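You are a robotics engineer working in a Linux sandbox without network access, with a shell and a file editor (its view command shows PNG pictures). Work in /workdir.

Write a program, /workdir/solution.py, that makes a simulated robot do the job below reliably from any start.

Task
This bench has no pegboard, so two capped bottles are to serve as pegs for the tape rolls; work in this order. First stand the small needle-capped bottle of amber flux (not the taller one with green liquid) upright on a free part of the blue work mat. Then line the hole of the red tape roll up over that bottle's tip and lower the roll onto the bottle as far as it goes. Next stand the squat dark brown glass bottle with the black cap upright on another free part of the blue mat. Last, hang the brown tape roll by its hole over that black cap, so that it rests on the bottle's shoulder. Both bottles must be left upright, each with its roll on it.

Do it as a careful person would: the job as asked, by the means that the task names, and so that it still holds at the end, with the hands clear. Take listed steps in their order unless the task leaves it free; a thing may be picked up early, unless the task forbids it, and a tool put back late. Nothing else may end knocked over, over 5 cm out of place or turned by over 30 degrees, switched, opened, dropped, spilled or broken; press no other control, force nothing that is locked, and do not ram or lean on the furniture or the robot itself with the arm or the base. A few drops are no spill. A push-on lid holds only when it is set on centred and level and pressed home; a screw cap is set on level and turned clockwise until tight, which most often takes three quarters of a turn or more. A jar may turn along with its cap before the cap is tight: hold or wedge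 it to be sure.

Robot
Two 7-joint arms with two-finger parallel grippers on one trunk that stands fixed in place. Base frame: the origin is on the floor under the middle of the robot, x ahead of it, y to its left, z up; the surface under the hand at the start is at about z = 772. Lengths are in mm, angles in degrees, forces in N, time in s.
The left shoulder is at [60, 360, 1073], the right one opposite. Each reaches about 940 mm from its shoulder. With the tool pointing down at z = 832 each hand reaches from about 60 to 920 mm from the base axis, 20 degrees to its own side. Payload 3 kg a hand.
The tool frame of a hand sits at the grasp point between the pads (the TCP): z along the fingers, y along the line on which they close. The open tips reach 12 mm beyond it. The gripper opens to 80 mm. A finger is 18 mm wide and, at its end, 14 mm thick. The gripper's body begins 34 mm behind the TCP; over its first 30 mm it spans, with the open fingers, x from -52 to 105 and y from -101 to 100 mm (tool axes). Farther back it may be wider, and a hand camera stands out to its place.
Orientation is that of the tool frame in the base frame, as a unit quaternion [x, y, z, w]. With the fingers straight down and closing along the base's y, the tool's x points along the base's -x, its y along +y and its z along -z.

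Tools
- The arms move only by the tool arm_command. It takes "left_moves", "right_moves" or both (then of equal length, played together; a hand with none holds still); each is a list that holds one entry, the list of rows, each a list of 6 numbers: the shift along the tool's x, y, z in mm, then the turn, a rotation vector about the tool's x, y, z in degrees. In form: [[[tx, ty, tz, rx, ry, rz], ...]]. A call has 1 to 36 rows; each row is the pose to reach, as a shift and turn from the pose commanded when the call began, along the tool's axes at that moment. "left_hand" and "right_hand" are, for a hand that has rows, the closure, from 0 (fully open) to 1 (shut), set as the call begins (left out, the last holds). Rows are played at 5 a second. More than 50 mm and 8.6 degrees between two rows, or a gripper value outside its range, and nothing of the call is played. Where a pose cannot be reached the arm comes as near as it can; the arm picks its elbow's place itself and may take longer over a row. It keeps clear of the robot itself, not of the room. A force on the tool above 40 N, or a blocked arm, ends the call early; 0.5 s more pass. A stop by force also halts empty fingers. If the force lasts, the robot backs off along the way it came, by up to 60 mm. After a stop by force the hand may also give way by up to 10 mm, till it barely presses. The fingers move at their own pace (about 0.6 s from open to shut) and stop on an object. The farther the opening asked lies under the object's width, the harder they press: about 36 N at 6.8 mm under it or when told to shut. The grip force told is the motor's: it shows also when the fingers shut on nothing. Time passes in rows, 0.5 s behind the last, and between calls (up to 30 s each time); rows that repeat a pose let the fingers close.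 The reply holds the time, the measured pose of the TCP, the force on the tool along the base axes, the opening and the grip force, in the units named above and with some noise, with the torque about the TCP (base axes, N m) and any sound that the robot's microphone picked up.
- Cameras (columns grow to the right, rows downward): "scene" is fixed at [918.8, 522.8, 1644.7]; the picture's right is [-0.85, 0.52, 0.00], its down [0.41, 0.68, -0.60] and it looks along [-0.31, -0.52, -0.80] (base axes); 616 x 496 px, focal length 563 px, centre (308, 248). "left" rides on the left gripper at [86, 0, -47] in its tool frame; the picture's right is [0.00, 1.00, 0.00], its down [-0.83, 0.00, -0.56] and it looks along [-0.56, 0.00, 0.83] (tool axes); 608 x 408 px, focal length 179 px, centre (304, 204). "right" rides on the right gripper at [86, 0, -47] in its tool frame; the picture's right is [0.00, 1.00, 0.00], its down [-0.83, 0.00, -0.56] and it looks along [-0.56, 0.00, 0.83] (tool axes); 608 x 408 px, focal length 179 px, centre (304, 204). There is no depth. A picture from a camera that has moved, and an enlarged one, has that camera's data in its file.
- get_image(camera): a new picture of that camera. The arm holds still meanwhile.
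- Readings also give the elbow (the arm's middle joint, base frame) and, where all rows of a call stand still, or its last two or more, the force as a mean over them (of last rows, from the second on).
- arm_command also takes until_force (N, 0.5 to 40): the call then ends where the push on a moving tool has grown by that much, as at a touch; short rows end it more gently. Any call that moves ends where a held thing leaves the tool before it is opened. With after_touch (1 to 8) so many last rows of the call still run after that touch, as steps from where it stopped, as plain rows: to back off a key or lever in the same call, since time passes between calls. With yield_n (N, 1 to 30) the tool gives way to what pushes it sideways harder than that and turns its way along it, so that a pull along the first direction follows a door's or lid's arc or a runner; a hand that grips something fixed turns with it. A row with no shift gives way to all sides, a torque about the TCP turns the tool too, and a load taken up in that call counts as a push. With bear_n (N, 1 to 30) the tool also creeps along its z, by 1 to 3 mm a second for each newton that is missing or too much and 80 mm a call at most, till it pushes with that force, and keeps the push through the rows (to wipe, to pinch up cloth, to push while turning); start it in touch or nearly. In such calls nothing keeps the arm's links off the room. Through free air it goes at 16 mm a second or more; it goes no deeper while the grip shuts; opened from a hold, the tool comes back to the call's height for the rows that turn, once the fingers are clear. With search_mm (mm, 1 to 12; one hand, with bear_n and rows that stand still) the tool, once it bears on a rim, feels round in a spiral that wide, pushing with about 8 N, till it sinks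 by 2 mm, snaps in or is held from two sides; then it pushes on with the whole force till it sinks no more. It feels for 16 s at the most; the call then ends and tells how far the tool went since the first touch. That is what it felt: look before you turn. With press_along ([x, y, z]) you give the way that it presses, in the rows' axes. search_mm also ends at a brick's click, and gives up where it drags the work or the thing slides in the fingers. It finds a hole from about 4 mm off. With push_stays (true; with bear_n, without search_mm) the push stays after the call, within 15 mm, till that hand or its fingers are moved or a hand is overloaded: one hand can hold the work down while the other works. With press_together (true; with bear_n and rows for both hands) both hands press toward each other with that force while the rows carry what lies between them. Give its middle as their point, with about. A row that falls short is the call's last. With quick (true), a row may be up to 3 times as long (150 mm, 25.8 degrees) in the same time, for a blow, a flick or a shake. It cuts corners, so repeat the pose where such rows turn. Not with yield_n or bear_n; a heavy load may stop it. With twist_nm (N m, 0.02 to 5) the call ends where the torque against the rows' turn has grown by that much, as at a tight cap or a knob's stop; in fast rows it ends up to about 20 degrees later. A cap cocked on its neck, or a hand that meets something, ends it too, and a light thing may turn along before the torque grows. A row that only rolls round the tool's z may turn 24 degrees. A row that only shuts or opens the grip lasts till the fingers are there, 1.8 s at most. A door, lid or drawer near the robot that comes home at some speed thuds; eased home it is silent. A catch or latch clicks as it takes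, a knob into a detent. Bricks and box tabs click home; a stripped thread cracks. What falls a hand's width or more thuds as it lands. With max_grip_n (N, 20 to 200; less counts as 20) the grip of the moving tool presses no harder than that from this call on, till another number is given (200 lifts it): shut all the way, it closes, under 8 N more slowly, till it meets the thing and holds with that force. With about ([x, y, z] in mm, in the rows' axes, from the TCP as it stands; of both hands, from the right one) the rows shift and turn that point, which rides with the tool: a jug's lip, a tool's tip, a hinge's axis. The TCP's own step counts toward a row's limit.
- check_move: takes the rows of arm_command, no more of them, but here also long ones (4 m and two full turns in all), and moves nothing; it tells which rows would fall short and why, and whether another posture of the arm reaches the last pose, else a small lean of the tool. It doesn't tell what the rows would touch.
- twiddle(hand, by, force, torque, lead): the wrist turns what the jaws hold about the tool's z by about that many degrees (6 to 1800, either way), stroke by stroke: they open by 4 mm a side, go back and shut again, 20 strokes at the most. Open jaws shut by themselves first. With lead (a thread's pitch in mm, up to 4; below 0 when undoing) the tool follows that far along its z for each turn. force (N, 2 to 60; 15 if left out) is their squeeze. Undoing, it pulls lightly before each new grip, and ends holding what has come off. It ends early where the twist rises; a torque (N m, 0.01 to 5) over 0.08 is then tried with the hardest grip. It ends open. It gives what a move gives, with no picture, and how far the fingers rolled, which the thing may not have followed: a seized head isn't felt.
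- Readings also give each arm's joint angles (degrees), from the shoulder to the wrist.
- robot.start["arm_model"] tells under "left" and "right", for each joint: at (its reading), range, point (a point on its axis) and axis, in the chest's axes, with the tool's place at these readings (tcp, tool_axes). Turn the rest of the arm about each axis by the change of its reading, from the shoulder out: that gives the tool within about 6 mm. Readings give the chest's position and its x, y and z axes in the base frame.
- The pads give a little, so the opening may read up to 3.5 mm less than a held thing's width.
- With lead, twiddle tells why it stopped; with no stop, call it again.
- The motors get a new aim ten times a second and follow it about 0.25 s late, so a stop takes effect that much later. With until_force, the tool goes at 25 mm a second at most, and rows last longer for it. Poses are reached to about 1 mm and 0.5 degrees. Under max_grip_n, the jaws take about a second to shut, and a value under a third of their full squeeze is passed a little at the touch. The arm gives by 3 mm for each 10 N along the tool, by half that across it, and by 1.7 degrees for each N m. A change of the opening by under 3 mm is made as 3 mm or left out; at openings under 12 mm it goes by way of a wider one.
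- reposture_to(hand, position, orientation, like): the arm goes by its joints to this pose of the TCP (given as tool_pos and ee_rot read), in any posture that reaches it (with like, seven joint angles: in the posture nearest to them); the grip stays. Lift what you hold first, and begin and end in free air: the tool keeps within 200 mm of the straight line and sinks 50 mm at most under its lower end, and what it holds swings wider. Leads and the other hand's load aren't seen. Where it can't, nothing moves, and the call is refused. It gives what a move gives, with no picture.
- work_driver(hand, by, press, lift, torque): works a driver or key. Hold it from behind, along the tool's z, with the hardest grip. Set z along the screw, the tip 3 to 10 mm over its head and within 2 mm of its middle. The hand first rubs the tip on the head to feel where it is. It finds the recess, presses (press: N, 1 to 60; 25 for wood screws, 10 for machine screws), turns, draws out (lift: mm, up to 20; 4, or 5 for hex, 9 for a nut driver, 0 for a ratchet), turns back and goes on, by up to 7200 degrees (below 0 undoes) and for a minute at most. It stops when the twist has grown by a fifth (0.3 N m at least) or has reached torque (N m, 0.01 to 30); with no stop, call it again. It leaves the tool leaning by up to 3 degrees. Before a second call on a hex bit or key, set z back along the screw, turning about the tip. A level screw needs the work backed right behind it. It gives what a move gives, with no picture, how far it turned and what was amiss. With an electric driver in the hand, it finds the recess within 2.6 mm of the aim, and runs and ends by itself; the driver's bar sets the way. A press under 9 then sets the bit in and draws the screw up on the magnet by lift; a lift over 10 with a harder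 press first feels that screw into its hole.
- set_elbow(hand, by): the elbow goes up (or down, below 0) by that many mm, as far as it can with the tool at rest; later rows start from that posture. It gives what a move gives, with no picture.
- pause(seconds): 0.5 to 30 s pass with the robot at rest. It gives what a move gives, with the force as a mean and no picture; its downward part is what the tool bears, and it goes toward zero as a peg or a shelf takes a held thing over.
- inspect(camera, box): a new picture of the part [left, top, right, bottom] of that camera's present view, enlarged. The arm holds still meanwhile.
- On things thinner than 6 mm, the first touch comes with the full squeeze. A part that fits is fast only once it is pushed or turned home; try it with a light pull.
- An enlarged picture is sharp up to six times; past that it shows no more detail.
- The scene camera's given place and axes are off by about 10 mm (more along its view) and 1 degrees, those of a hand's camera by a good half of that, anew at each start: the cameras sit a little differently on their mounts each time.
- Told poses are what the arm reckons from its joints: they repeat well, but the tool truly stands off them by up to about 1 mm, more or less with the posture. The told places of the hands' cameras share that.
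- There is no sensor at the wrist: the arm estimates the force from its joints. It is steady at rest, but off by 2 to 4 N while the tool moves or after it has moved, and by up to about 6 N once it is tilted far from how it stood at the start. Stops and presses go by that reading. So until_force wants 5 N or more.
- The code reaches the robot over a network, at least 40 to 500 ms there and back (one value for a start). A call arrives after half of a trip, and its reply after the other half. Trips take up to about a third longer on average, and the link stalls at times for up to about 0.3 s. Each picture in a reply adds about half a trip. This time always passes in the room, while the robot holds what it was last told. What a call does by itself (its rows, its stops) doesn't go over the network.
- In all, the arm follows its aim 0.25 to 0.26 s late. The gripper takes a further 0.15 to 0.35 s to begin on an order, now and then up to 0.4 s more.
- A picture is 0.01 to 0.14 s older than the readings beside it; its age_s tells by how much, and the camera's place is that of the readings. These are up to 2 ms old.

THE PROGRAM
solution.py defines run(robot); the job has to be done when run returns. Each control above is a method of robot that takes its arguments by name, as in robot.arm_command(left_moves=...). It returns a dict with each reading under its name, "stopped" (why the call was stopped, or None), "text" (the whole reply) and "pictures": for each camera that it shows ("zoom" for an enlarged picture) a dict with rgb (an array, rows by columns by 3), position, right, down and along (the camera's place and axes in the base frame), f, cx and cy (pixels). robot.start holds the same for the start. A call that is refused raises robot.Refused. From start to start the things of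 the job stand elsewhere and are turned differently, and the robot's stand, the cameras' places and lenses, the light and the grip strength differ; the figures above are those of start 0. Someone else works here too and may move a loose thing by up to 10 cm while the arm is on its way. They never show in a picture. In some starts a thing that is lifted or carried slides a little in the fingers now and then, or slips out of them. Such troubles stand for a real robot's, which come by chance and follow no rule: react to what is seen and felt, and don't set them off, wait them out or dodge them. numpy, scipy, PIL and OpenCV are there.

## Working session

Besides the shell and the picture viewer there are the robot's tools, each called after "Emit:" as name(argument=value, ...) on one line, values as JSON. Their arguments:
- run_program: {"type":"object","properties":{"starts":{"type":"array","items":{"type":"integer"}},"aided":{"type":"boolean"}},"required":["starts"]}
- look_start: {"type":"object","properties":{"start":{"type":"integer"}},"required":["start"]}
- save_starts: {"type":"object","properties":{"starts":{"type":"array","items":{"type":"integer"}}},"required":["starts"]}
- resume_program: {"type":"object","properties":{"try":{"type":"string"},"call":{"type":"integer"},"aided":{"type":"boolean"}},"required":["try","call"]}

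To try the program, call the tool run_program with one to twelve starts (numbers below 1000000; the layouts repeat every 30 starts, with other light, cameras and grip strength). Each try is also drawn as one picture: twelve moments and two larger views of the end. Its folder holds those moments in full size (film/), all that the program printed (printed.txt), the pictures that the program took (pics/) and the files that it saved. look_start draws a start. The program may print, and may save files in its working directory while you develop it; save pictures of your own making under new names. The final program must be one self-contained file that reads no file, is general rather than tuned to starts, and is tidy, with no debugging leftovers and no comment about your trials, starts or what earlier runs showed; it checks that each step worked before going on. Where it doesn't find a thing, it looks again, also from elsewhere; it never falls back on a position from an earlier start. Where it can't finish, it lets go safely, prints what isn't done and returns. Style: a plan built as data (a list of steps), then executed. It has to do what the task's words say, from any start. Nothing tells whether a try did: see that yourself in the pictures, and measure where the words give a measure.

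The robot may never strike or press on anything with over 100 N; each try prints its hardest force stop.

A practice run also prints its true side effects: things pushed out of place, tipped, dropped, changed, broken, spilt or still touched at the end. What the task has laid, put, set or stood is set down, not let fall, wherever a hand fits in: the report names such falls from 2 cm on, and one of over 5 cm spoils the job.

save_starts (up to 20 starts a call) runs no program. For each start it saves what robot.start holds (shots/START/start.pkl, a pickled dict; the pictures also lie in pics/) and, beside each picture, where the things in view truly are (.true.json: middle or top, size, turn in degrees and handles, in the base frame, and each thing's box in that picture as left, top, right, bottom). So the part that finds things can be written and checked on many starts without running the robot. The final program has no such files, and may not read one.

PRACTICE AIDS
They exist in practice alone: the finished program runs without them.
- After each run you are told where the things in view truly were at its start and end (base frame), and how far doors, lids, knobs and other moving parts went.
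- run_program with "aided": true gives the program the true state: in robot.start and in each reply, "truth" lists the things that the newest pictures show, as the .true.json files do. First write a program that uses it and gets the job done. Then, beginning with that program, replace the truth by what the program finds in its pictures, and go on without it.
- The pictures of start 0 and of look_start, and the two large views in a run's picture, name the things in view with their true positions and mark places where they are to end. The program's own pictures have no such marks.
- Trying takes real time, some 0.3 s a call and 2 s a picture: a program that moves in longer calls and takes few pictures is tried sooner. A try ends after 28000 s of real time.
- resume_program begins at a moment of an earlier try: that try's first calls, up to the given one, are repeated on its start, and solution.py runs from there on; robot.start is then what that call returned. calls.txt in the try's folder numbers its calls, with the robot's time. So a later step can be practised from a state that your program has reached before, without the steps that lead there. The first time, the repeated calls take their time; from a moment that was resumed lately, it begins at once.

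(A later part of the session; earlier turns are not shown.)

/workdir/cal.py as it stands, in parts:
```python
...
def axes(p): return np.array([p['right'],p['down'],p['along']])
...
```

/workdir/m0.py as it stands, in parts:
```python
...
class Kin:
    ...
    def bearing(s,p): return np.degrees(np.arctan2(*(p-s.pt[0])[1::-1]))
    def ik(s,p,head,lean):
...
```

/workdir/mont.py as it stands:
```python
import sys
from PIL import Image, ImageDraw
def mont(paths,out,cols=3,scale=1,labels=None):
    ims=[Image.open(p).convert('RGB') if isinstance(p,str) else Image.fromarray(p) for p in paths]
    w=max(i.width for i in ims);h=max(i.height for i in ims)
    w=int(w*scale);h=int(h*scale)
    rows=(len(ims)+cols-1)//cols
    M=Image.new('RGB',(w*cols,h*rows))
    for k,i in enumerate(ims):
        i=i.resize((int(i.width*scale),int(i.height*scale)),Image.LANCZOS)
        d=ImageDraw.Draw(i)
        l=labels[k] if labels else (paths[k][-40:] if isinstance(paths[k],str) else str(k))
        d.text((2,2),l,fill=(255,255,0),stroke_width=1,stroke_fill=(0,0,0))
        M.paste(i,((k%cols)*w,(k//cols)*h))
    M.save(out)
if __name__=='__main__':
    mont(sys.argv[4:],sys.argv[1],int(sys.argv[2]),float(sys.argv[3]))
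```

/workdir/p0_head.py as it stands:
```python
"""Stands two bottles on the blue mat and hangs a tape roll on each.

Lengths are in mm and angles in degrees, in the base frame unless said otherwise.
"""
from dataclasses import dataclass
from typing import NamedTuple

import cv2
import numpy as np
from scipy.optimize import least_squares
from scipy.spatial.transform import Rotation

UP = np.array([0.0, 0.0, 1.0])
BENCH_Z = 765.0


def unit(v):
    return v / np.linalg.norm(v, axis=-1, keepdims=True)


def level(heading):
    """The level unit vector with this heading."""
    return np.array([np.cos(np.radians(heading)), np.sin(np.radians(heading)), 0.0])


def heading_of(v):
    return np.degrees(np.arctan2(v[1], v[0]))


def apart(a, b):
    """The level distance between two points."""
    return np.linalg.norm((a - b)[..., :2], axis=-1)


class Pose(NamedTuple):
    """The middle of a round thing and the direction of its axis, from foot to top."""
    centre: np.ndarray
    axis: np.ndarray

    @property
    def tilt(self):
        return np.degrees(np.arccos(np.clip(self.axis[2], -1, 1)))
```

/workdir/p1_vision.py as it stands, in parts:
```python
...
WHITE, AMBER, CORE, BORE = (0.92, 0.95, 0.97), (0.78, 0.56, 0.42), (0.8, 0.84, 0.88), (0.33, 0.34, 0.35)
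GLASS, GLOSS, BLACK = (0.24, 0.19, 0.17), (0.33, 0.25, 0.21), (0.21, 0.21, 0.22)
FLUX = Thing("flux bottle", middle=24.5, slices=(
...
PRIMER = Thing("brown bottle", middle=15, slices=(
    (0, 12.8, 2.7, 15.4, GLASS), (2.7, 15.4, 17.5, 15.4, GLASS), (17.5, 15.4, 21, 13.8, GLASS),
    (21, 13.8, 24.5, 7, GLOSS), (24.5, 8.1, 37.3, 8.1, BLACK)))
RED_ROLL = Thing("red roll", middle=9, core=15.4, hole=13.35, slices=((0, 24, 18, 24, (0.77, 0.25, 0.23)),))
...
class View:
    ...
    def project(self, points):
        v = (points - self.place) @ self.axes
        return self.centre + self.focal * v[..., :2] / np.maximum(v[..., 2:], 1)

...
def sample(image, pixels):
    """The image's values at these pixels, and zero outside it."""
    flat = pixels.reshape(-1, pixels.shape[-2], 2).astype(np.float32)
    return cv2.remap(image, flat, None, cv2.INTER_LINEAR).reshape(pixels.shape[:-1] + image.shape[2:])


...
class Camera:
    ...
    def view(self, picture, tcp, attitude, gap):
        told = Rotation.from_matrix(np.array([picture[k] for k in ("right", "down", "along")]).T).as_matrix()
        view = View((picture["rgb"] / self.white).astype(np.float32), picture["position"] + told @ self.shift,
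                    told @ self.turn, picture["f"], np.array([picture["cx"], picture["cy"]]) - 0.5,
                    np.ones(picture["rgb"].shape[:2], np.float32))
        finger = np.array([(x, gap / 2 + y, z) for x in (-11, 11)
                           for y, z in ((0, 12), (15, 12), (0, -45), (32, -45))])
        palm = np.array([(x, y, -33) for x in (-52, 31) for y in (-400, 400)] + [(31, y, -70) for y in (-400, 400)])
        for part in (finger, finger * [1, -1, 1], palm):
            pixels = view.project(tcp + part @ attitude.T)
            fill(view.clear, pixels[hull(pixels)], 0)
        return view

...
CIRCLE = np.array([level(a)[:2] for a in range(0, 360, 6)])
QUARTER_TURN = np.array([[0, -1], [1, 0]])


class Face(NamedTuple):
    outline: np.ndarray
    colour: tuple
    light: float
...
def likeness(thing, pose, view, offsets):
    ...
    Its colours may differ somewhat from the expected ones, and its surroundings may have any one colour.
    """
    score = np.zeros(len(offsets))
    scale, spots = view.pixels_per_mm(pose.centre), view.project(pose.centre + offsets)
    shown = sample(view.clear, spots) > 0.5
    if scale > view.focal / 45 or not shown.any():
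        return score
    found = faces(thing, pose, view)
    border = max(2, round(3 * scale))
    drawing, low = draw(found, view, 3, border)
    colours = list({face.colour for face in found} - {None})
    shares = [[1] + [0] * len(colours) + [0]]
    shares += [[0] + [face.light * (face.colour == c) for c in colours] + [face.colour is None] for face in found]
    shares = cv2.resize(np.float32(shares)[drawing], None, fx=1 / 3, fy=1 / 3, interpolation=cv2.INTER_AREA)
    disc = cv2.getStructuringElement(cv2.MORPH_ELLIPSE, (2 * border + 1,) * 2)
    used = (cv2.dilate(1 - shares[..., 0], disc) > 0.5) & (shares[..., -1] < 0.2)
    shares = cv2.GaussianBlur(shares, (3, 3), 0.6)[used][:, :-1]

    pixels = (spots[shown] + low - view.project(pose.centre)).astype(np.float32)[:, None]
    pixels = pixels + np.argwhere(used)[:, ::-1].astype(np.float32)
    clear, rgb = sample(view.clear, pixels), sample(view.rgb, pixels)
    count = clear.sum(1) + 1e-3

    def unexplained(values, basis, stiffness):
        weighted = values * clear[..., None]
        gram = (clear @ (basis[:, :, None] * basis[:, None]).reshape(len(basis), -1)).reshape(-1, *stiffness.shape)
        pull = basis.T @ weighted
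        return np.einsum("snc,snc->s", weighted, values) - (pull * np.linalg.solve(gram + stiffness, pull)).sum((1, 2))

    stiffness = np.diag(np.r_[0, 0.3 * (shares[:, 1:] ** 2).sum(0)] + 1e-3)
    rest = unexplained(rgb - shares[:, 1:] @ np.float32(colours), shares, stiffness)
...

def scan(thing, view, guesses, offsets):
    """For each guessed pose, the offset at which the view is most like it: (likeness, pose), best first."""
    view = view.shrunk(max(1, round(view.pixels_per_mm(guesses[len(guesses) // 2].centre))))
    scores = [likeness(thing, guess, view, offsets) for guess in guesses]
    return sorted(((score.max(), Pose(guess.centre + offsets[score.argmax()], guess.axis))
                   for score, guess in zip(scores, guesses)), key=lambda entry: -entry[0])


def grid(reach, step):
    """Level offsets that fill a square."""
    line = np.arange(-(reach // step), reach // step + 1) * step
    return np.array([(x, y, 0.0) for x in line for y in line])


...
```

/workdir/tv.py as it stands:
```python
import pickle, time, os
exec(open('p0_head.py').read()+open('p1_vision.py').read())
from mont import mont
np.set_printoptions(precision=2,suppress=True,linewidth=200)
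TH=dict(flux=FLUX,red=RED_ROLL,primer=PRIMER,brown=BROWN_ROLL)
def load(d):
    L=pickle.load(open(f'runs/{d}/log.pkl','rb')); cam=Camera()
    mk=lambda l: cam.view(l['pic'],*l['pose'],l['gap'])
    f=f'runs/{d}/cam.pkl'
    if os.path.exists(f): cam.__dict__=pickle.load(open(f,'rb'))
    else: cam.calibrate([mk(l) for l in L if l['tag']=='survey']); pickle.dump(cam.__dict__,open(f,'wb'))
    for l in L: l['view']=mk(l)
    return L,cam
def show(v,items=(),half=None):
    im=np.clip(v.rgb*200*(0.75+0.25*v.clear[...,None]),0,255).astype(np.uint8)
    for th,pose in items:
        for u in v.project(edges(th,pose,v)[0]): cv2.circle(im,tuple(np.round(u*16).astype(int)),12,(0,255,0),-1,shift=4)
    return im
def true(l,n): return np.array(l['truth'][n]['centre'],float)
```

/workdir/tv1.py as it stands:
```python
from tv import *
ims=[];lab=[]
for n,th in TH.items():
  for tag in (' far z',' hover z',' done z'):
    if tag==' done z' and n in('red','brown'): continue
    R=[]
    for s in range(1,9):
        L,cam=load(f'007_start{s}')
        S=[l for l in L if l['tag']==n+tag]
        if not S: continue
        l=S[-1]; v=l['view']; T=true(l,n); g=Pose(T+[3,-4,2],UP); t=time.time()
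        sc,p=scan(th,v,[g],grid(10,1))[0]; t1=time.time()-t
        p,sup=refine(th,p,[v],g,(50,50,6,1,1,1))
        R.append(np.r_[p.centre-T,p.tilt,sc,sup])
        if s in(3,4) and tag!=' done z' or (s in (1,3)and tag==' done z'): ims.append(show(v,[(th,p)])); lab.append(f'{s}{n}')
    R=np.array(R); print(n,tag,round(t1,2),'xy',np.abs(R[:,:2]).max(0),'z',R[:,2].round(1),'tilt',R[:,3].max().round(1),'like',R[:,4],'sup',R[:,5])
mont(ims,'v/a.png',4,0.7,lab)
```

View /workdir/v/a.png

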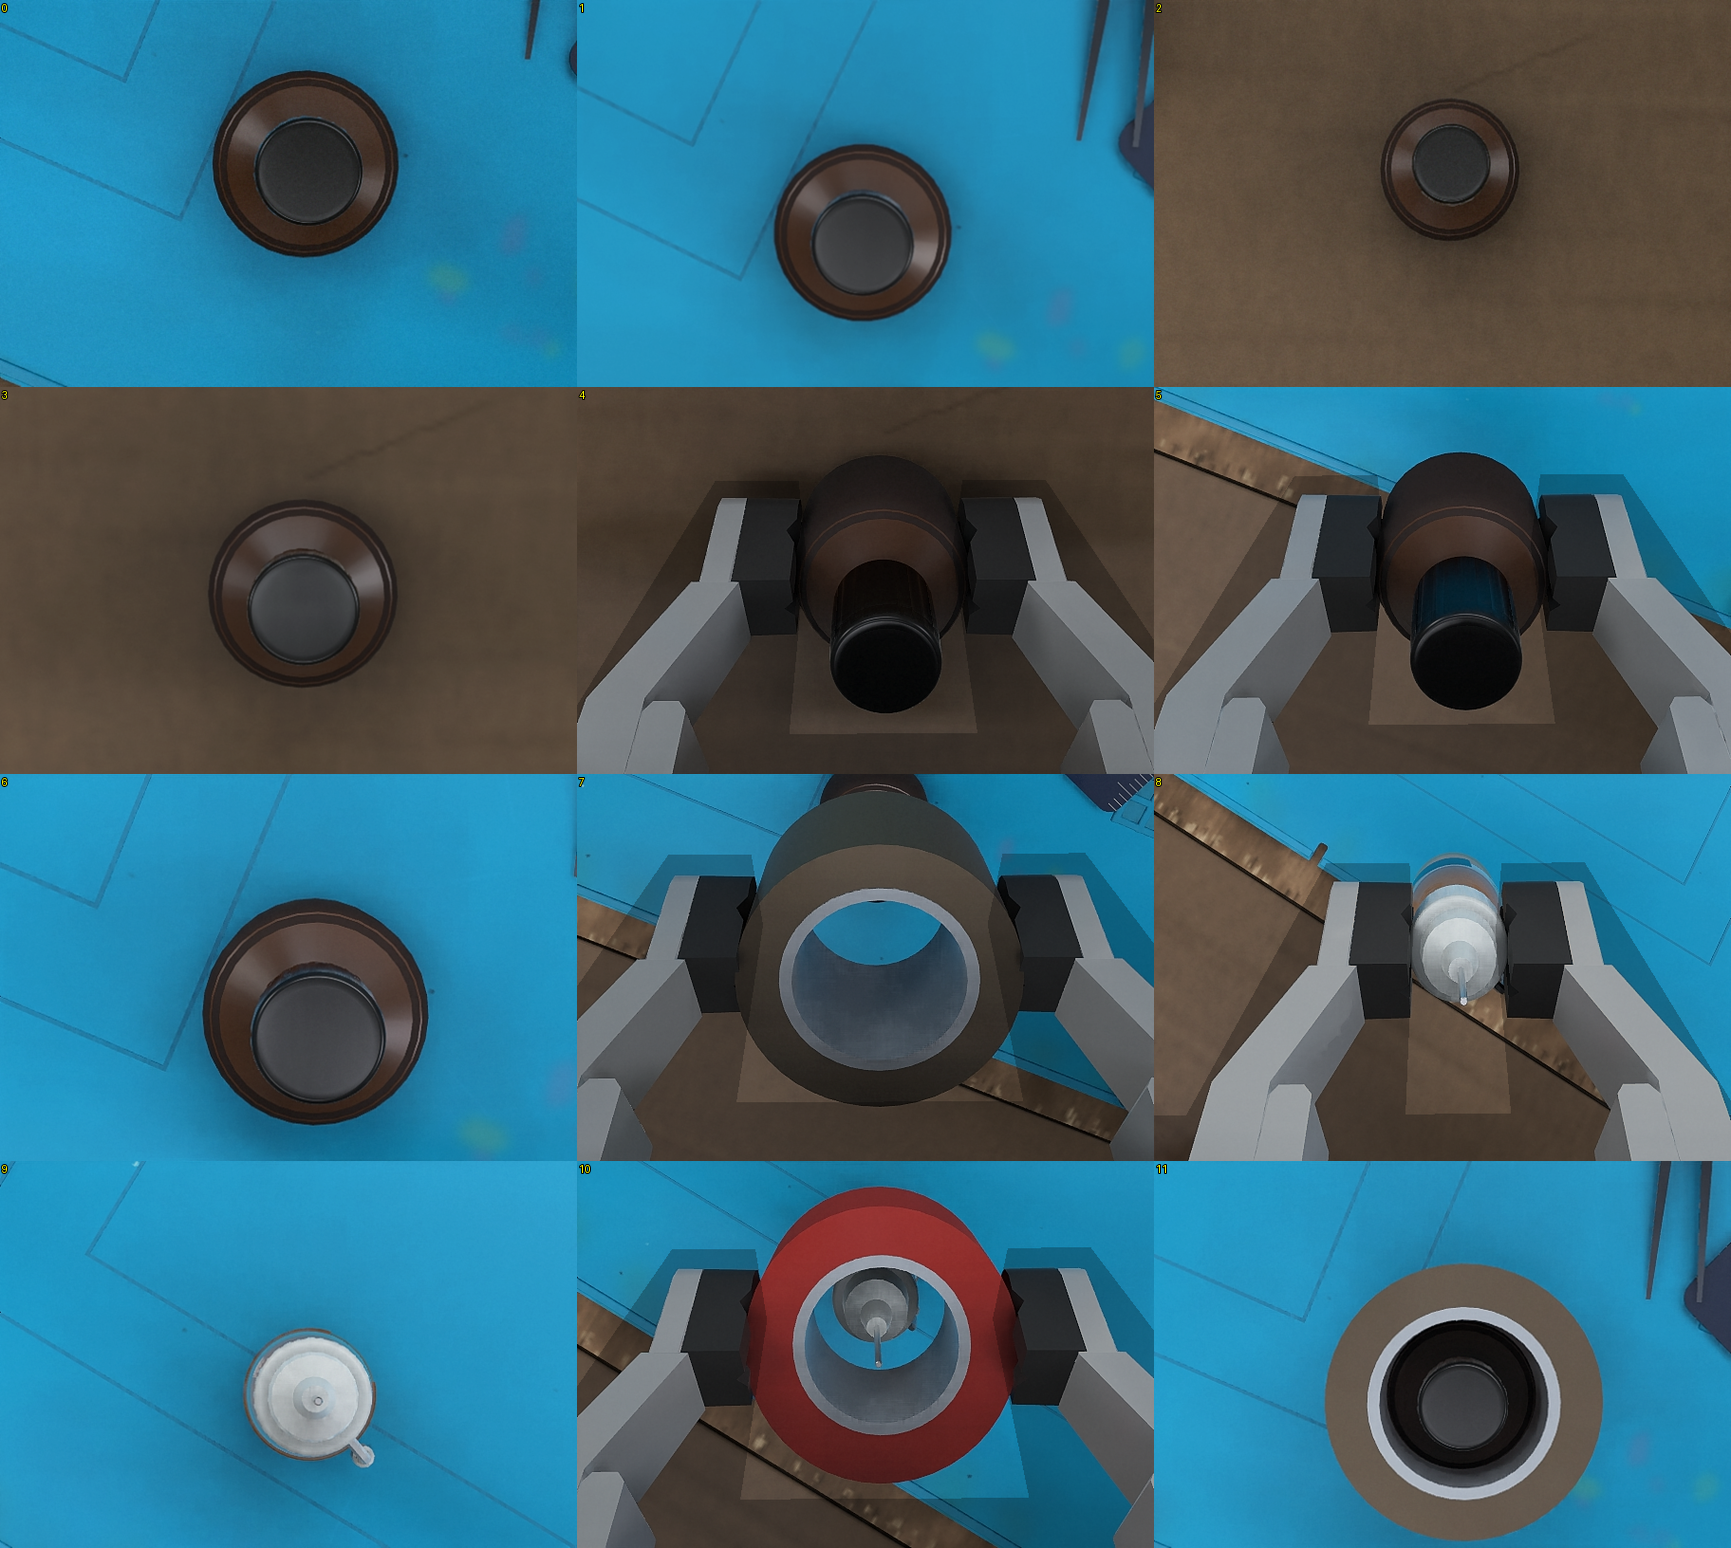

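```bash
cd /workdir && python3 - <<'E'
s=open('p1_vision.py').read()
a=s.index('    count = clear.sum(1) + 1e-3\n'); b=s.index('def scan(')
s=s[:a]+'''    seen, count = rgb * clear[..., None], clear.sum(1) + 1e-3
    squares = np.einsum("snc,snc->s", seen, rgb)
    variation = squares - (seen.sum(1) ** 2).sum(1) / count

    stiffness = np.r_[0, 0.3 * (shares[:, 1:] ** 2).sum(0)] + 1e-3
    gram = clear @ (shares[:, :, None] * shares[:, None]).reshape(len(shares), -1)
    inverse = np.linalg.inv(gram.reshape(len(clear), len(stiffness), -1) + np.diag(stiffness))
    rest, measured = np.inf, shares.T @ seen
    for gain in (0.6, 0.75, 0.9, 1.05, 1.2):
        expected = gain * np.array([(0, 0, 0)] + colours)
        pull = measured + stiffness[:, None] * expected
        rest = np.minimum(rest, squares + stiffness @ (expected ** 2).sum(1) - (pull * (inverse @ pull)).sum((1, 2)))
    score[shown] = np.maximum(1 - rest / variation.clip(1e-3), 0) * np.minimum(1, count / len(shares) / 0.8) ** 2
    return score


'''+s[b:]
s=s.replace('''(17.5, 15.4, 21, 13.8, GLASS),
    (21, 13.8, 24.5, 7, GLOSS), (24.5, 8.1, 37.3, 8.1, BLACK)))''','''(17.5, 15.4, 21, 13.1, GLASS),
    (21, 13.1, 24.3, 7.8, GLOSS), (24.3, 8, 37, 8, BLACK)))''').replace('(0.24, 0.19, 0.17), (0.33, 0.25, 0.21)','(0.22, 0.17, 0.16), (0.35, 0.26, 0.22)')
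open('p1_vision.py','w').write(s)
E
cat > tv2.py <<'E'
from tv import *
A=[];B=[]
for s in range(1,9):
    L,cam=load(f'007_start{s}'); l=L[0]; v=l['view']
    col=np.mean([k['view'].rgb[:,280:330].mean((1,2)) for k in L[:5]],0); r=330+np.argmax(np.diff(col)[330:])+.5
    p,R=l['pose']; c=R.T@(v.place-p); d=R.T@v.axes@np.array([0,(r-v.centre[1])/v.focal,1]); n=np.array([d[2],-d[0]]); n/=np.linalg.norm(n)
    print(s,r,c); A.append(n); B.append(n@c[[0,2]])
print(np.linalg.lstsq(A,B,rcond=None))
E
python3 tv2.py; python3 tv1.py
cat > tv3.py <<'E'
from tv import *
for s in range(1,9):
    L,cam=load(f'007_start{s}'); V=[l['view'] for l in L[:5]]
    for n,th in TH.items():
        t=time.time(); T=true(L[4],n); out=[]; allc=[]
        G=[Pose(np.array([620,0,BENCH_Z+th.middle])+o,UP) for o in grid(380,42)]
        for v in V:
            F=scan(th,v,G,grid(20,2)); allc.append(F[:12])
            a=max([f[0] for f in F if apart(f[1].centre,T)<15]+[0]); b=max(f[0] for f in F if apart(f[1].centre,T)>25); out.append(f'{a:.2f}/{b:.2f}')
        sc=lambda c:sum(max([f[0] for f in F if apart(f[1].centre,c)<15]+[0]) for F in allc)
        C=[(sc(f[1].centre),f[1].centre) for F in allc for f in F]
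        a=max([c[0] for c in C if apart(c[1],T)<15]+[0]); b=max([c for c in C if apart(c[1],T)>25],key=lambda c:c[0])
        print(s,n,*out,f'sum {a:.2f}/{b[0]:.2f}',b[1][:2],round(time.time()-t,1),flush=True)
    if s==3: break
E
python3 tv3.py
```

```text
1 365.5 [ 94.51  -0.   -54.34]
2 334.5 [ 87.68   0.52 -41.67]
3 361.5 [ 84.33  -3.59 -52.6 ]
4 386.5 [ 90.43  -3.36 -48.36]
5 363.5 [ 96.89  -3.62 -55.85]
6 378.5 [ 93.86   0.53 -50.81]
7 362.5 [ 90.48  -5.47 -53.71]
8 397.5 [ 84.41  -2.36 -43.57]
(array([ 85.99, -49.08]), array([136.14]), np.int32(2), array([2.82, 0.15]))
flux  far z 0.01 xy [2.   2.27] z [-2.6 -2.5 -2.6 -1.2 -4.1 -2.  -2.9 -3.8] tilt 0.6 like [0.78 0.82 0.82 0.82 0.82 0.82 0.81 0.79] sup [0.73 0.77 0.8  0.74 0.75 0.77 0.76 0.77]
flux  hover z 0.01 xy [0.89 1.79] z [-1.2 -0.8 -1.2  1.  -2.2  0.6 -0.6 -1.2] tilt 0.9 like [0.81 0.84 0.85 0.84 0.82 0.85 0.82 0.82] sup [0.82 0.84 0.87 0.77 0.84 0.81 0.79 0.73]
flux  done z 0.01 xy [1.49 2.86] z [-1.4 -1.5 -1.5 -0.4 -3.4 -1.7 -1.9 -2.7] tilt 0.6 like [0.79 0.81 0.78 0.78 0.77 0.81 0.81 0.78] sup [0.74 0.75 0.79 0.71 0.77 0.8  0.77 0.8 ]
red  far z 0.04 xy [1.69 3.19] z [ 0.9  1.   1.4  2.2 -0.1  2.7  1.2  0.1] tilt 0.5 like [0.93 0.95 0.93 0.88 0.94 0.92 0.93 0.89] sup [0.94 0.96 0.97 0.95 0.96 0.96 0.96 0.97]
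red  hover z 0.03 xy [1.87 2.46] z [ 0.4  1.1  1.2  2.1 -0.1  2.3  0.6 -0.4] tilt 0.2 like [0.91 0.92 0.89 0.91 0.88 0.95 0.93 0.85] sup [0.98 0.98 0.99 0.98 0.99 0.98 0.98 0.98]
primer  far z 0.02 xy [2.07 3.2 ] z [-1.1 -0.4 -0.2  0.4 -1.1  1.2 -0.7 -1.7] tilt 0.2 like [0.32 0.36 0.5  0.42 0.4  0.42 0.37 0.38] sup [0.96 0.97 0.98 0.96 0.97 0.97 0.96 0.97]
primer  hover z 0.02 xy [2.21 2.31] z [-1.2 -0.2 -0.2  0.1 -1.4  1.  -0.8 -1.9] tilt 0.3 like [0.23 0.25 0.34 0.28 0.3  0.28 0.25 0.26] sup [0.92 0.96 0.98 0.94 0.9  0.96 0.94 0.97]
primer  done z 0.02 xy [1.14 2.08] z [-1.5 -0.7 -0.4 -0.  -1.5 -1. ] tilt 0.2 like [0.86 0.86 0.91 0.88 0.89 0.85] sup [0.94 0.95 0.98 0.97 0.94 0.97]
brown  far z 0.03 xy [1.71 3.43] z [-2.  -1.1 -1.  -0.5 -2.6 -1.4] tilt 0.3 like [0.84 0.81 0.84 0.85 0.8  0.88] sup [0.93 0.76 0.96 0.93 0.97 0.95]
brown  hover z 0.04 xy [1.46 2.58] z [-1.5 -0.3 -0.5  0.1 -1.5 -0.6] tilt 0.3 like [0.8  0.8  0.79 0.83 0.79 0.8 ] sup [0.95 0.68 0.98 0.95 0.98 0.96]
1 flux 0.83/0.63 0.80/0.65 0.75/0.68 0.00/0.63 0.02/0.61 sum 2.39/2.44 [886. 146.] 14.6
1 red 0.88/0.60 0.67/0.35 0.47/0.39 0.80/0.63 0.87/0.51 sum 3.69/1.74 [306.  78.] 20.6
1 primer 0.71/0.56 0.00/0.55 0.00/0.48 0.00/0.42 0.69/0.49 sum 1.41/2.07 [ 726. -148.] 12.9
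1 brown 0.85/0.66 0.00/0.52 0.00/0.46 0.75/0.46 0.86/0.62 sum 2.46/2.22 [476. 148.] 22.9
2 flux 0.74/0.73 0.84/0.67 0.68/0.57 0.00/0.50 0.00/0.56 sum 2.26/2.22 [940. 248.] 14.8
2 red 0.87/0.53 0.87/0.58 0.00/0.43 0.83/0.54 0.14/0.59 sum 2.57/2.24 [498. -94.] 24.5
2 primer 0.64/0.68 0.73/0.54 0.00/0.41 0.00/0.41 0.74/0.48 sum 2.11/1.77 [ 628. -298.] 14.9
2 brown 0.89/0.56 0.80/0.51 0.00/0.51 0.81/0.57 0.76/0.42 sum 3.27/1.73 [900. 310.] 25.2
3 flux 0.82/0.56 0.79/0.62 0.70/0.62 0.00/0.55 0.00/0.69 sum 2.31/2.16 [950. 296.] 13.2
3 red 0.77/0.54 0.76/0.49 0.00/0.42 0.74/0.51 0.87/0.47 sum 3.14/2.02 [458. -50.] 20.9
3 primer 0.73/0.47 0.00/0.55 0.00/0.45 0.00/0.40 0.72/0.57 sum 1.45/2.12 [ 734. -190.] 14.0
3 brown 0.76/0.53 0.80/0.48 0.00/0.48 0.81/0.50 0.81/0.51 sum 3.18/2.23 [ 746. -206.] 23.9
```

```bash
cd /workdir && python3 - <<'E'
s=open('p1_vision.py').read()
s=s.replace('''clear, rgb = sample(view.clear, pixels), sample(view.rgb, pixels)
''','''clear, rgb = sample(view.clear, pixels), cv2.transform(sample(view.rgb, pixels), VIVID)
''').replace("expected = gain * np.array([(0, 0, 0)] + colours)","expected = gain * np.array([(0, 0, 0)] + colours) @ VIVID")
s=s.replace("QUARTER_TURN = np.array([[0, -1], [1, 0]])\n","QUARTER_TURN = np.array([[0, -1], [1, 0]])\nVIVID = 2.5 * np.eye(3) - 0.5\nSTIFF=0.3\nGAINS=(0.6, 0.75, 0.9, 1.05, 1.2)\nBORDER=3\n")
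s=s.replace("0.3 * (shares","STIFF * (shares").replace("for gain in (0.6, 0.75, 0.9, 1.05, 1.2)","for gain in GAINS").replace("round(3 * scale)","round(BORDER * scale)")
s=s.replace("palm = np.array([(x, y, -33) for x in (-52, 31) for y in (-400, 400)] + [(31, y, -70) for y in (-400, 400)])","palm = np.array([(x, y, z) for x, z in ((-52, -35), (20, -35), (20, -90)) for y in (-400, 400)])")
open('p1_vision.py','w').write(s)
E
cat > tv3.py <<'E'
import tv
from tv import *
D=[]
for s in range(1,9):
    L,cam=load(f'007_start{s}'); V=[l['view'] for l in L[:5]]
    for n,th in TH.items():
        T=true(L[4],n); G=[Pose(np.array([620,0,BENCH_Z+th.middle])+o,UP) for o in grid(380,44)]
        for k in (0,1,2,4):
            v=V[k]; F=scan(th,v,G,grid(20,4))[:14]
            D.append((s,n,k,T,[f[1].centre for f in F]))
pickle.dump(D,open('cand.pkl','wb'))
E
time python3 tv3.py
cat > tv4.py <<'E'
import tv
from tv import *
D=pickle.load(open('cand.pkl','rb')); LL={s:load(f'007_start{s}')[0] for s in range(1,9)}
print('coarse rank',{n:[next((i for i,c in enumerate(C) if apart(c,T)<12),-1) for s,m,k,T,C in D if m==n] for n in TH})
for viv,st,g,b in ((1,.3,0,3),(2.5,.3,0,3),(4,.3,0,3),(2.5,1,0,3),(2.5,1,1,3),(2.5,1,0,6),(2.5,3,0,6)):
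    tv.VIVID=viv*np.eye(3)-(viv-1)/3; tv.STIFF=st; tv.GAINS=(0.6,0.75,0.9,1.05,1.2) if g==0 else (0.8,0.9,1,1.15); tv.BORDER=b
    out=[]
    for n,th in TH.items():
        A=[];B=[]
        for s,m,k,T,C in D:
            if m!=n: continue
            v=LL[s][k]['view']; f=lambda c:scan(th,v,[Pose(c,UP)],grid(4,1.3))[0][0]
            B.append(max(f(c) for c in C if apart(c,T)>25))
            if sample(v.clear,v.project(T+grid(15,15))).min()>.9: A.append(f(T))
        out.append(f'{n} {np.min(A):.2f} {np.median(A):.2f} / {np.median(B):.2f} {np.max(B):.2f}')
    print(viv,st,g,b,' | '.join(out))
E
python3 tv4.py
```

```text
coarse rank {'flux': [0, 0, 0, -1, 0, 0, 0, -1, 0, 0, 0, -1, 0, 0, 0, -1, 0, 0, 0, -1, 0, 0, 0, -1, 0, 0, 0, -1, 0, 0, 0, -1], 'red': [0, 0, 0, 0, 0, 0, -1, 2, 0, 0, 0, 0, 0, 0, -1, 0, 0, 4, -1, 0, 0, 0, 0, 0, 0, 0, 0, 0, 0, 0, 10, 0], 'primer': [0, -1, -1, 0, 1, 0, -1, 0, 0, -1, -1, 1, 0, -1, -1, 0, 0, -1, -1, 0, 0, 0, -1, 0, 0, -1, -1, 0, 0, -1, -1, 0], 'brown': [0, -1, -1, 0, 0, 0, 6, 0, 0, 0, -1, 0, 0, 0, 0, 0, 0, 0, -1, 1, 0, 0, -1, 0, 0, 0, -1, 0, 0, 0, 0, 0]}
1 0.3 0 3 flux 0.65 0.79 / 0.66 0.75 | red 0.82 0.88 / 0.58 0.67 | primer 0.67 0.76 / 0.53 0.69 | brown 0.76 0.87 / 0.55 0.68
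2.5 0.3 0 3 flux 0.66 0.79 / 0.54 0.73 | red 0.87 0.89 / 0.27 0.40 | primer 0.68 0.76 / 0.52 0.76 | brown 0.77 0.87 / 0.51 0.60
4 0.3 0 3 flux 0.67 0.79 / 0.49 0.73 | red 0.89 0.91 / 0.11 0.21 | primer 0.69 0.75 / 0.51 0.83 | brown 0.79 0.87 / 0.50 0.57
2.5 1 0 3 flux 0.64 0.77 / 0.46 0.59 | red 0.83 0.86 / 0.05 0.16 | primer 0.65 0.73 / 0.38 0.58 | brown 0.76 0.84 / 0.32 0.44
2.5 1 1 3 flux 0.64 0.78 / 0.46 0.50 | red 0.83 0.86 / 0.00 0.07 | primer 0.64 0.73 / 0.38 0.58 | brown 0.76 0.85 / 0.32 0.44
2.5 1 0 6 flux 0.57 0.72 / 0.39 0.65 | red 0.84 0.86 / 0.09 0.25 | primer 0.70 0.76 / 0.40 0.65 | brown 0.76 0.84 / 0.30 0.43
2.5 3 0 6 flux 0.56 0.71 / 0.34 0.55 | red 0.80 0.84 / 0.00 0.18 | primer 0.68 0.73 / 0.37 0.50 | brown 0.74 0.83 / 0.22 0.32
real	2m6.620s
user	3m48.918s
sys	0m0.579s
```

```bash
cd /workdir && python3 - <<'E'
s=open('p1_vision.py').read()
s=s.replace("STIFF=0.3\nGAINS=(0.6, 0.75, 0.9, 1.05, 1.2)\nBORDER=3\n","").replace("STIFF * (shares[:, 1:] ** 2).sum(0)","(shares[:, 1:] ** 2).sum(0)").replace("for gain in GAINS","for gain in (0.6, 0.75, 0.9, 1.05, 1.2)").replace("round(BORDER * scale)","round(3 * scale)")
open('p1_vision.py','w').write(s)
E
cat > tv5.py <<'E'
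from tv import *
import warnings; warnings.simplefilter('ignore')
ims=[]
for s in (1,3,4):
    L,cam=load(f'007_start{s}'); V=[l['view'] for l in L[:5]]+[L[5]['view']]; t=time.time()
    cells=(grid(400,4)+[620,50,0]).reshape(201,201,3); Z=BENCH_Z+np.arange(-5,130,5); costs=[]
    for z in Z:
        px=[v.project(cells+z*UP) for v in V]
        col=np.array([sample(v.rgb,p) for v,p in zip(V,px)]); ok=np.array([sample(v.clear,p)>.99 for v,p in zip(V,px)])
        col=np.sqrt(col+.02)@VIVID.astype(np.float32)
        tot=0;n=0
        for i in range(len(V)):
            for j in range(i):
                both=ok[i]&ok[j]; tot=tot+both*np.minimum(np.abs(col[i]-col[j]).mean(-1),.15); n=n+both
        costs.append(cv2.blur(((tot+.05)/(n+1)).astype(np.float32),(3,3))+(z-BENCH_Z)*2e-4)
        if z==765: base=(np.array([sample(v.rgb,p) for v,p in zip(V,px)])*ok[...,None]).sum(0)/(ok.sum(0)[...,None]+1e-6)
    H=cv2.medianBlur(Z[np.argmin(costs,0)].astype(np.float32),5); print(time.time()-t)
    f=lambda a:cv2.resize(a[::-1,::-1],None,fx=2.6,fy=2.6,interpolation=cv2.INTER_NEAREST)
    ims+=[f(np.clip(base*200,0,255).astype(np.uint8)),f(cv2.applyColorMap(np.uint8((H-760)*1.9),cv2.COLORMAP_TURBO)[...,::-1])]
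mont(ims[::2]+ims[1::2],'v/a.png',3,1)
E
python3 tv5.py
cat > t4.py <<'E'
exec(open('m0.py').read())
st=pickle.load(open('shots/0/start.pkl','rb')); K=Kin(st,'right'); print(K.rng.T)
for P,l in (([882,10,809],45),([882,-90,809],45),([610,260,810],45),([610,160,810],45),([610,260,780],35),([610,160,780],35),([610,30,780],15),([610,130,780],15),([300,-100,777],35),([500,240,777],35),([410,-200,777],15),([610,160,810],70),([610,160,780],-20)):
    P=np.array(P,float); b=K.bearing(P); o=[]
    for off in range(30,-301,-30):
        q,m,_=K.ik(P,b+off,l); o.append('     -     ' if q is None else f'{m:3.0f},{q[4]:3.0f},{q[5]:3.0f}')
    print(P.astype(int),l,'|'.join(o))
E
python3 t4.py
```

```text
0.648334264755249
0.6149201393127441
0.6154723167419434
[[-164.  -99. -164.    6. -164.  -33. -209.]
 [ 164.   99.  164.  174.  164.  179.  119.]]
[882  10 809] 45      -     | 11, -0, 13|     -     |     -     |     -     |     -     |     -     |     -     |     -     |     -     |     -     |     -     
[882 -90 809] 45 -50, 59, 25| 29, -0,  0| 29,-59, 25|     -     |     -     |     -     |     -     |     -     |     -     |     -     |     -     |     -     
[610 260 810] 45 -62, 71, 22| 26,  0, -7| 37,-71, 22| 28,-56, 51|     -     |     -     |     -     |     -     |     -     |     -     |     -     | 28, 56, 51
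[610 160 810] 45 -83, 90, 20| 15,  0,-18| 49,-90, 20| 46,-66, 45| 29,-47, 74|     -     |     -     |     -     |     -     |     -     | 29, 47, 74| 46, 66, 45
[610 260 780] 35 -40, 46, 23| 29, -0,  7| 33,-46, 23| 21,-43, 50|     -     |     -     |     -     |     -     |     -     |     -     |     -     | 21, 43, 50
[610 160 780] 35 -60, 66, 17| 28,  0, -5| 46,-66, 17| 43,-53, 40| 32,-39, 66|     -     |     -     |     -     |     -     |     -     | 32, 39, 66| 43, 53, 40
[610  30 780] 15 -21, 22, 20| 29, -0, 15| 53,-22, 20| 55,-27, 30| 53,-23, 42| 50,-16, 53| 47, -8, 60| 46, -0, 63| 47,  8, 60| 50, 16, 53| 49, 23, 42| 23, 27, 30
[610 130 780] 15 -15, 16, 28| 29, -0, 23| 48,-16, 28| 46,-22, 38| 42,-19, 51| 37,-14, 64| 25, -7, 74| 20, -0, 78| 25,  7, 74| 37, 14, 64| 42, 19, 51| 17, 22, 38
[ 300 -100  777] 35 -139,138, 27|-28,  0,-61| 18,-138, 27| 19,-100, 32| 22,-66, 38| 28,-39, 46| 33,-18, 52| 36, -0, 54| 33, 18, 52| 28, 39, 46| 22, 66, 38| 19,100, 32
[500 240 777] 35 -63, 70, 17| 26,  0, -7| 47,-70, 17| 45,-55, 39| 36,-40, 63|     -     |     -     |     -     |     -     |     -     | 36, 40, 63| 45, 55, 39
[ 410 -200  777] 15 -94,104,  5| 11,  0,-18| 26,-104,  5| 23,-78, 12| 22,-54, 19| 24,-33, 24| 26,-15, 29| 27, -0, 30| 26, 15, 29| 24, 33, 24| 22, 54, 19| 23, 78, 12
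[610 160 810] 70 -121,128, 43|-17,  0,-50| 36,-128, 43| 41,-90, 63|  2,-66, 94|     -     |     -     |     -     |     -     |     -     |  2, 66, 94| 41, 90, 63
[610 160 780] -20      -     |     -     |     -     | 15, 17, 77| 37, 24, 57| 43, 28, 40| 45, 24, 25| 46, -0, 18| 45,-24, 25| 36,-28, 40| 11,-24, 57|-11,-17, 77
```

View /workdir/v/a.png

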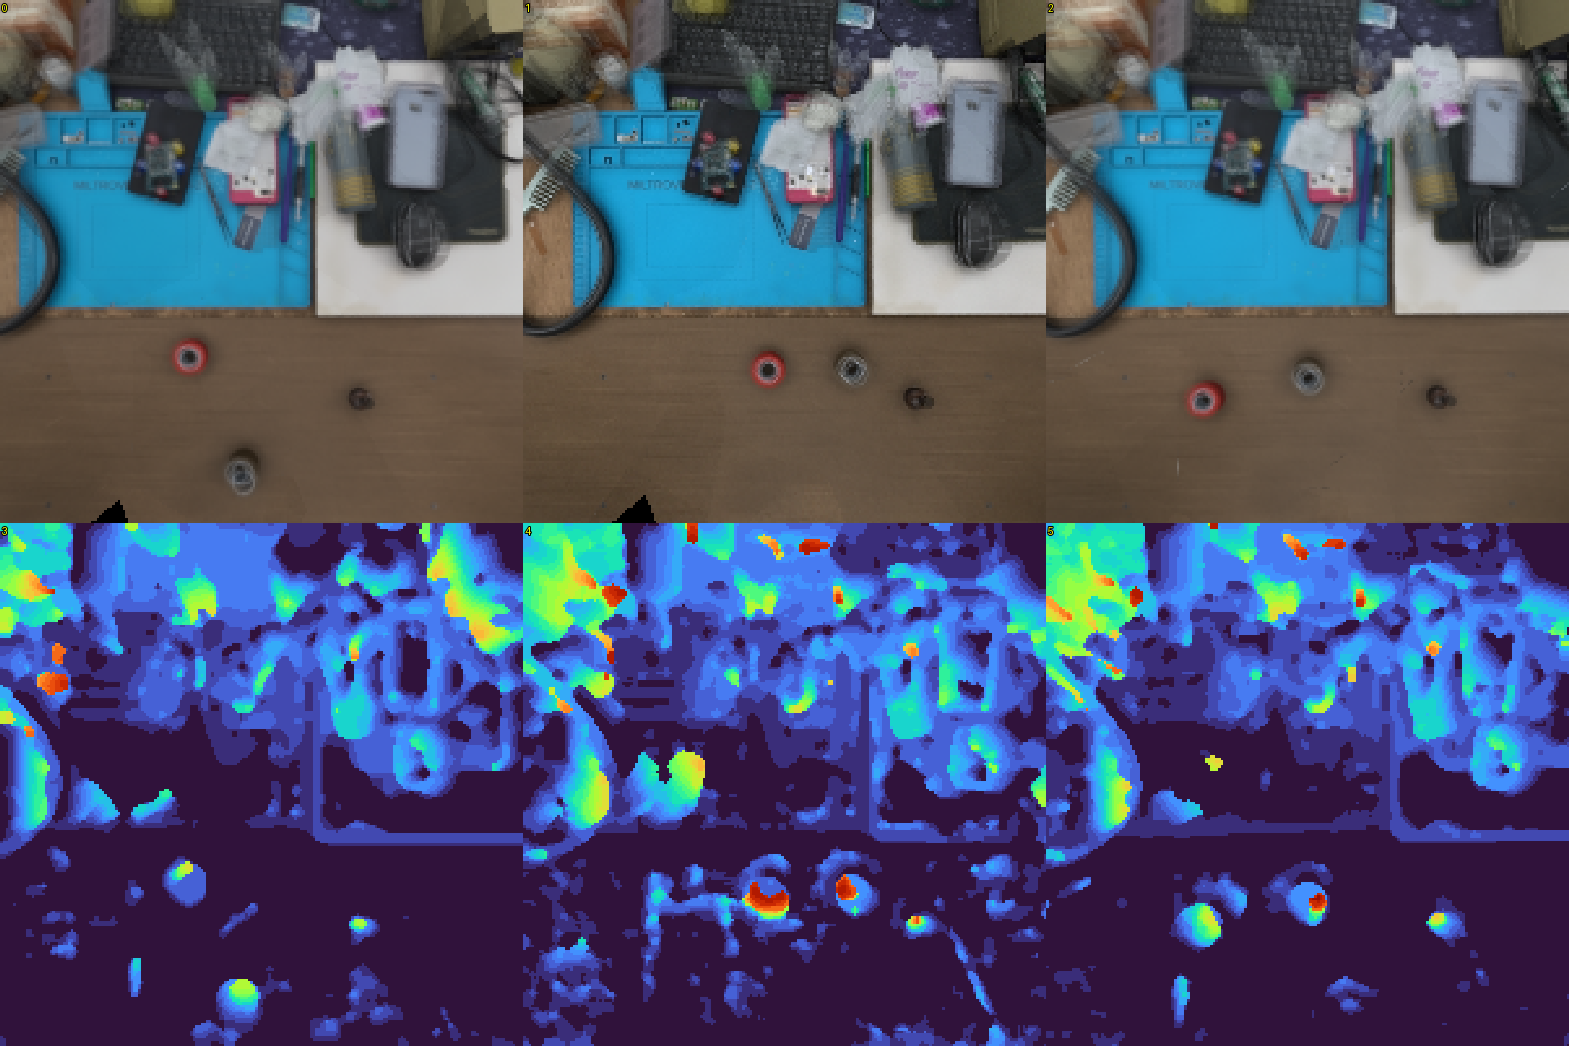

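```bash
cd /workdir && grep -h STOP runs/007_start*/printed.txt | cut -c1-100 | sed 's/[0-9.]\+/N/g' | sort | uniq -c | sort -rn | head; python3 - <<'E'
import json,glob
seen=set()
for f in glob.glob('shots/0/pics/*true.json'):
    T=json.load(open(f)); T=T if isinstance(T,list) else T.get('things',T)
    for t in T:
        if t['name'] not in seen and t['foot_top_z'][1]>795 and t['centre'][0]<960 and -330<t['centre'][1]<560: seen.add(t['name']); print(t['name'],t['centre'],t['size'],t['foot_top_z'])
E
cat > tv2.py <<'E'
from tv import *
ims=[]
for s in (2,5,3):
    L,cam=load(f'007_start{s}')
    for k in (1,2):
        v=L[k]['view']; c=true(L[4],'flux')+[-18,117,0]; c[2]=762; d=c-v.place; w=unit(np.cross(d,UP))
        a,b=np.meshgrid(np.arange(-25,25,1/4),np.arange(130,-10,-1/4))
        im=np.clip(sample(v.rgb,v.project(c+a[...,None]*w+b[...,None]*UP))*200,0,255).astype(np.uint8)
        for h in range(0,130,10): cv2.line(im,(0,(130-h)*4),(20,(130-h)*4),(255,255,0)); cv2.putText(im,str(h),(22,(130-h)*4),0,.35,(255,255,0))
        ims.append(im); print(sample(v.rgb,v.project(c+np.outer([10,20,30,40,50,60,70],UP))).round(2).tolist().__repr__()[:0],sample(v.rgb,v.project(c+np.outer([15,30],UP))).ravel())
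mont(ims,'v/a.png',6,1)
E
python3 tv2.py
```

```text
     13    STOP stopped in row N (right hand): the force on the tool changed by as much as was  [N N
      8    STOP stopped in row N (right hand): the force on the tool changed by as much as was  [N  N
      3    STOP stopped in row N (right hand): the force on the tool changed by as much as was a [N N
      3    STOP stopped in row N (right hand): the force on the tool changed by as much as was a [N  N
      2    STOP stopped in row N (right hand): the held thing left the tool; the commanded pose  [ N -N
      1    STOP stopped in row N (right hand): the force on the tool changed by as much as was  [N   N
      1    STOP short [N N  N] [-N -N -N] [N, N, N, N, -N, N, -N]
      1    STOP short [N -N N] [N N N] [N, N, N, N, -N, N, -N]
      1    STOP short [N  N N ] [ -N   -N -N ] [N, N, -N, N, -N, -N, N]
      1    STOP short [N   N N] [ -N  -N -N] [N, N, -N, N, -N, -N, N]
flux bottle [882.0, 10.0, 786.0] [22.0, 22.0, 49.0] [762.0, 811.0]
computer mouse [655.0, -177.0, 792.0] [98.0, 53.0, 34.0] [775.0, 809.0]
 [0.31 0.6  0.43 0.42 0.75 0.53]
 [0.44 0.78 0.59 0.44 0.8  0.56]
 [0.31 0.63 0.46 0.48 0.83 0.61]
 [0.4  0.73 0.54 0.41 0.74 0.52]
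 [0.29 0.58 0.4  0.44 0.81 0.54]
 [0.22 0.51 0.36 0.4  0.75 0.5 ]Traceback (most recent call last):
  File "<stdin>", line 6, in <module>
KeyError: 'foot_top_z'
```

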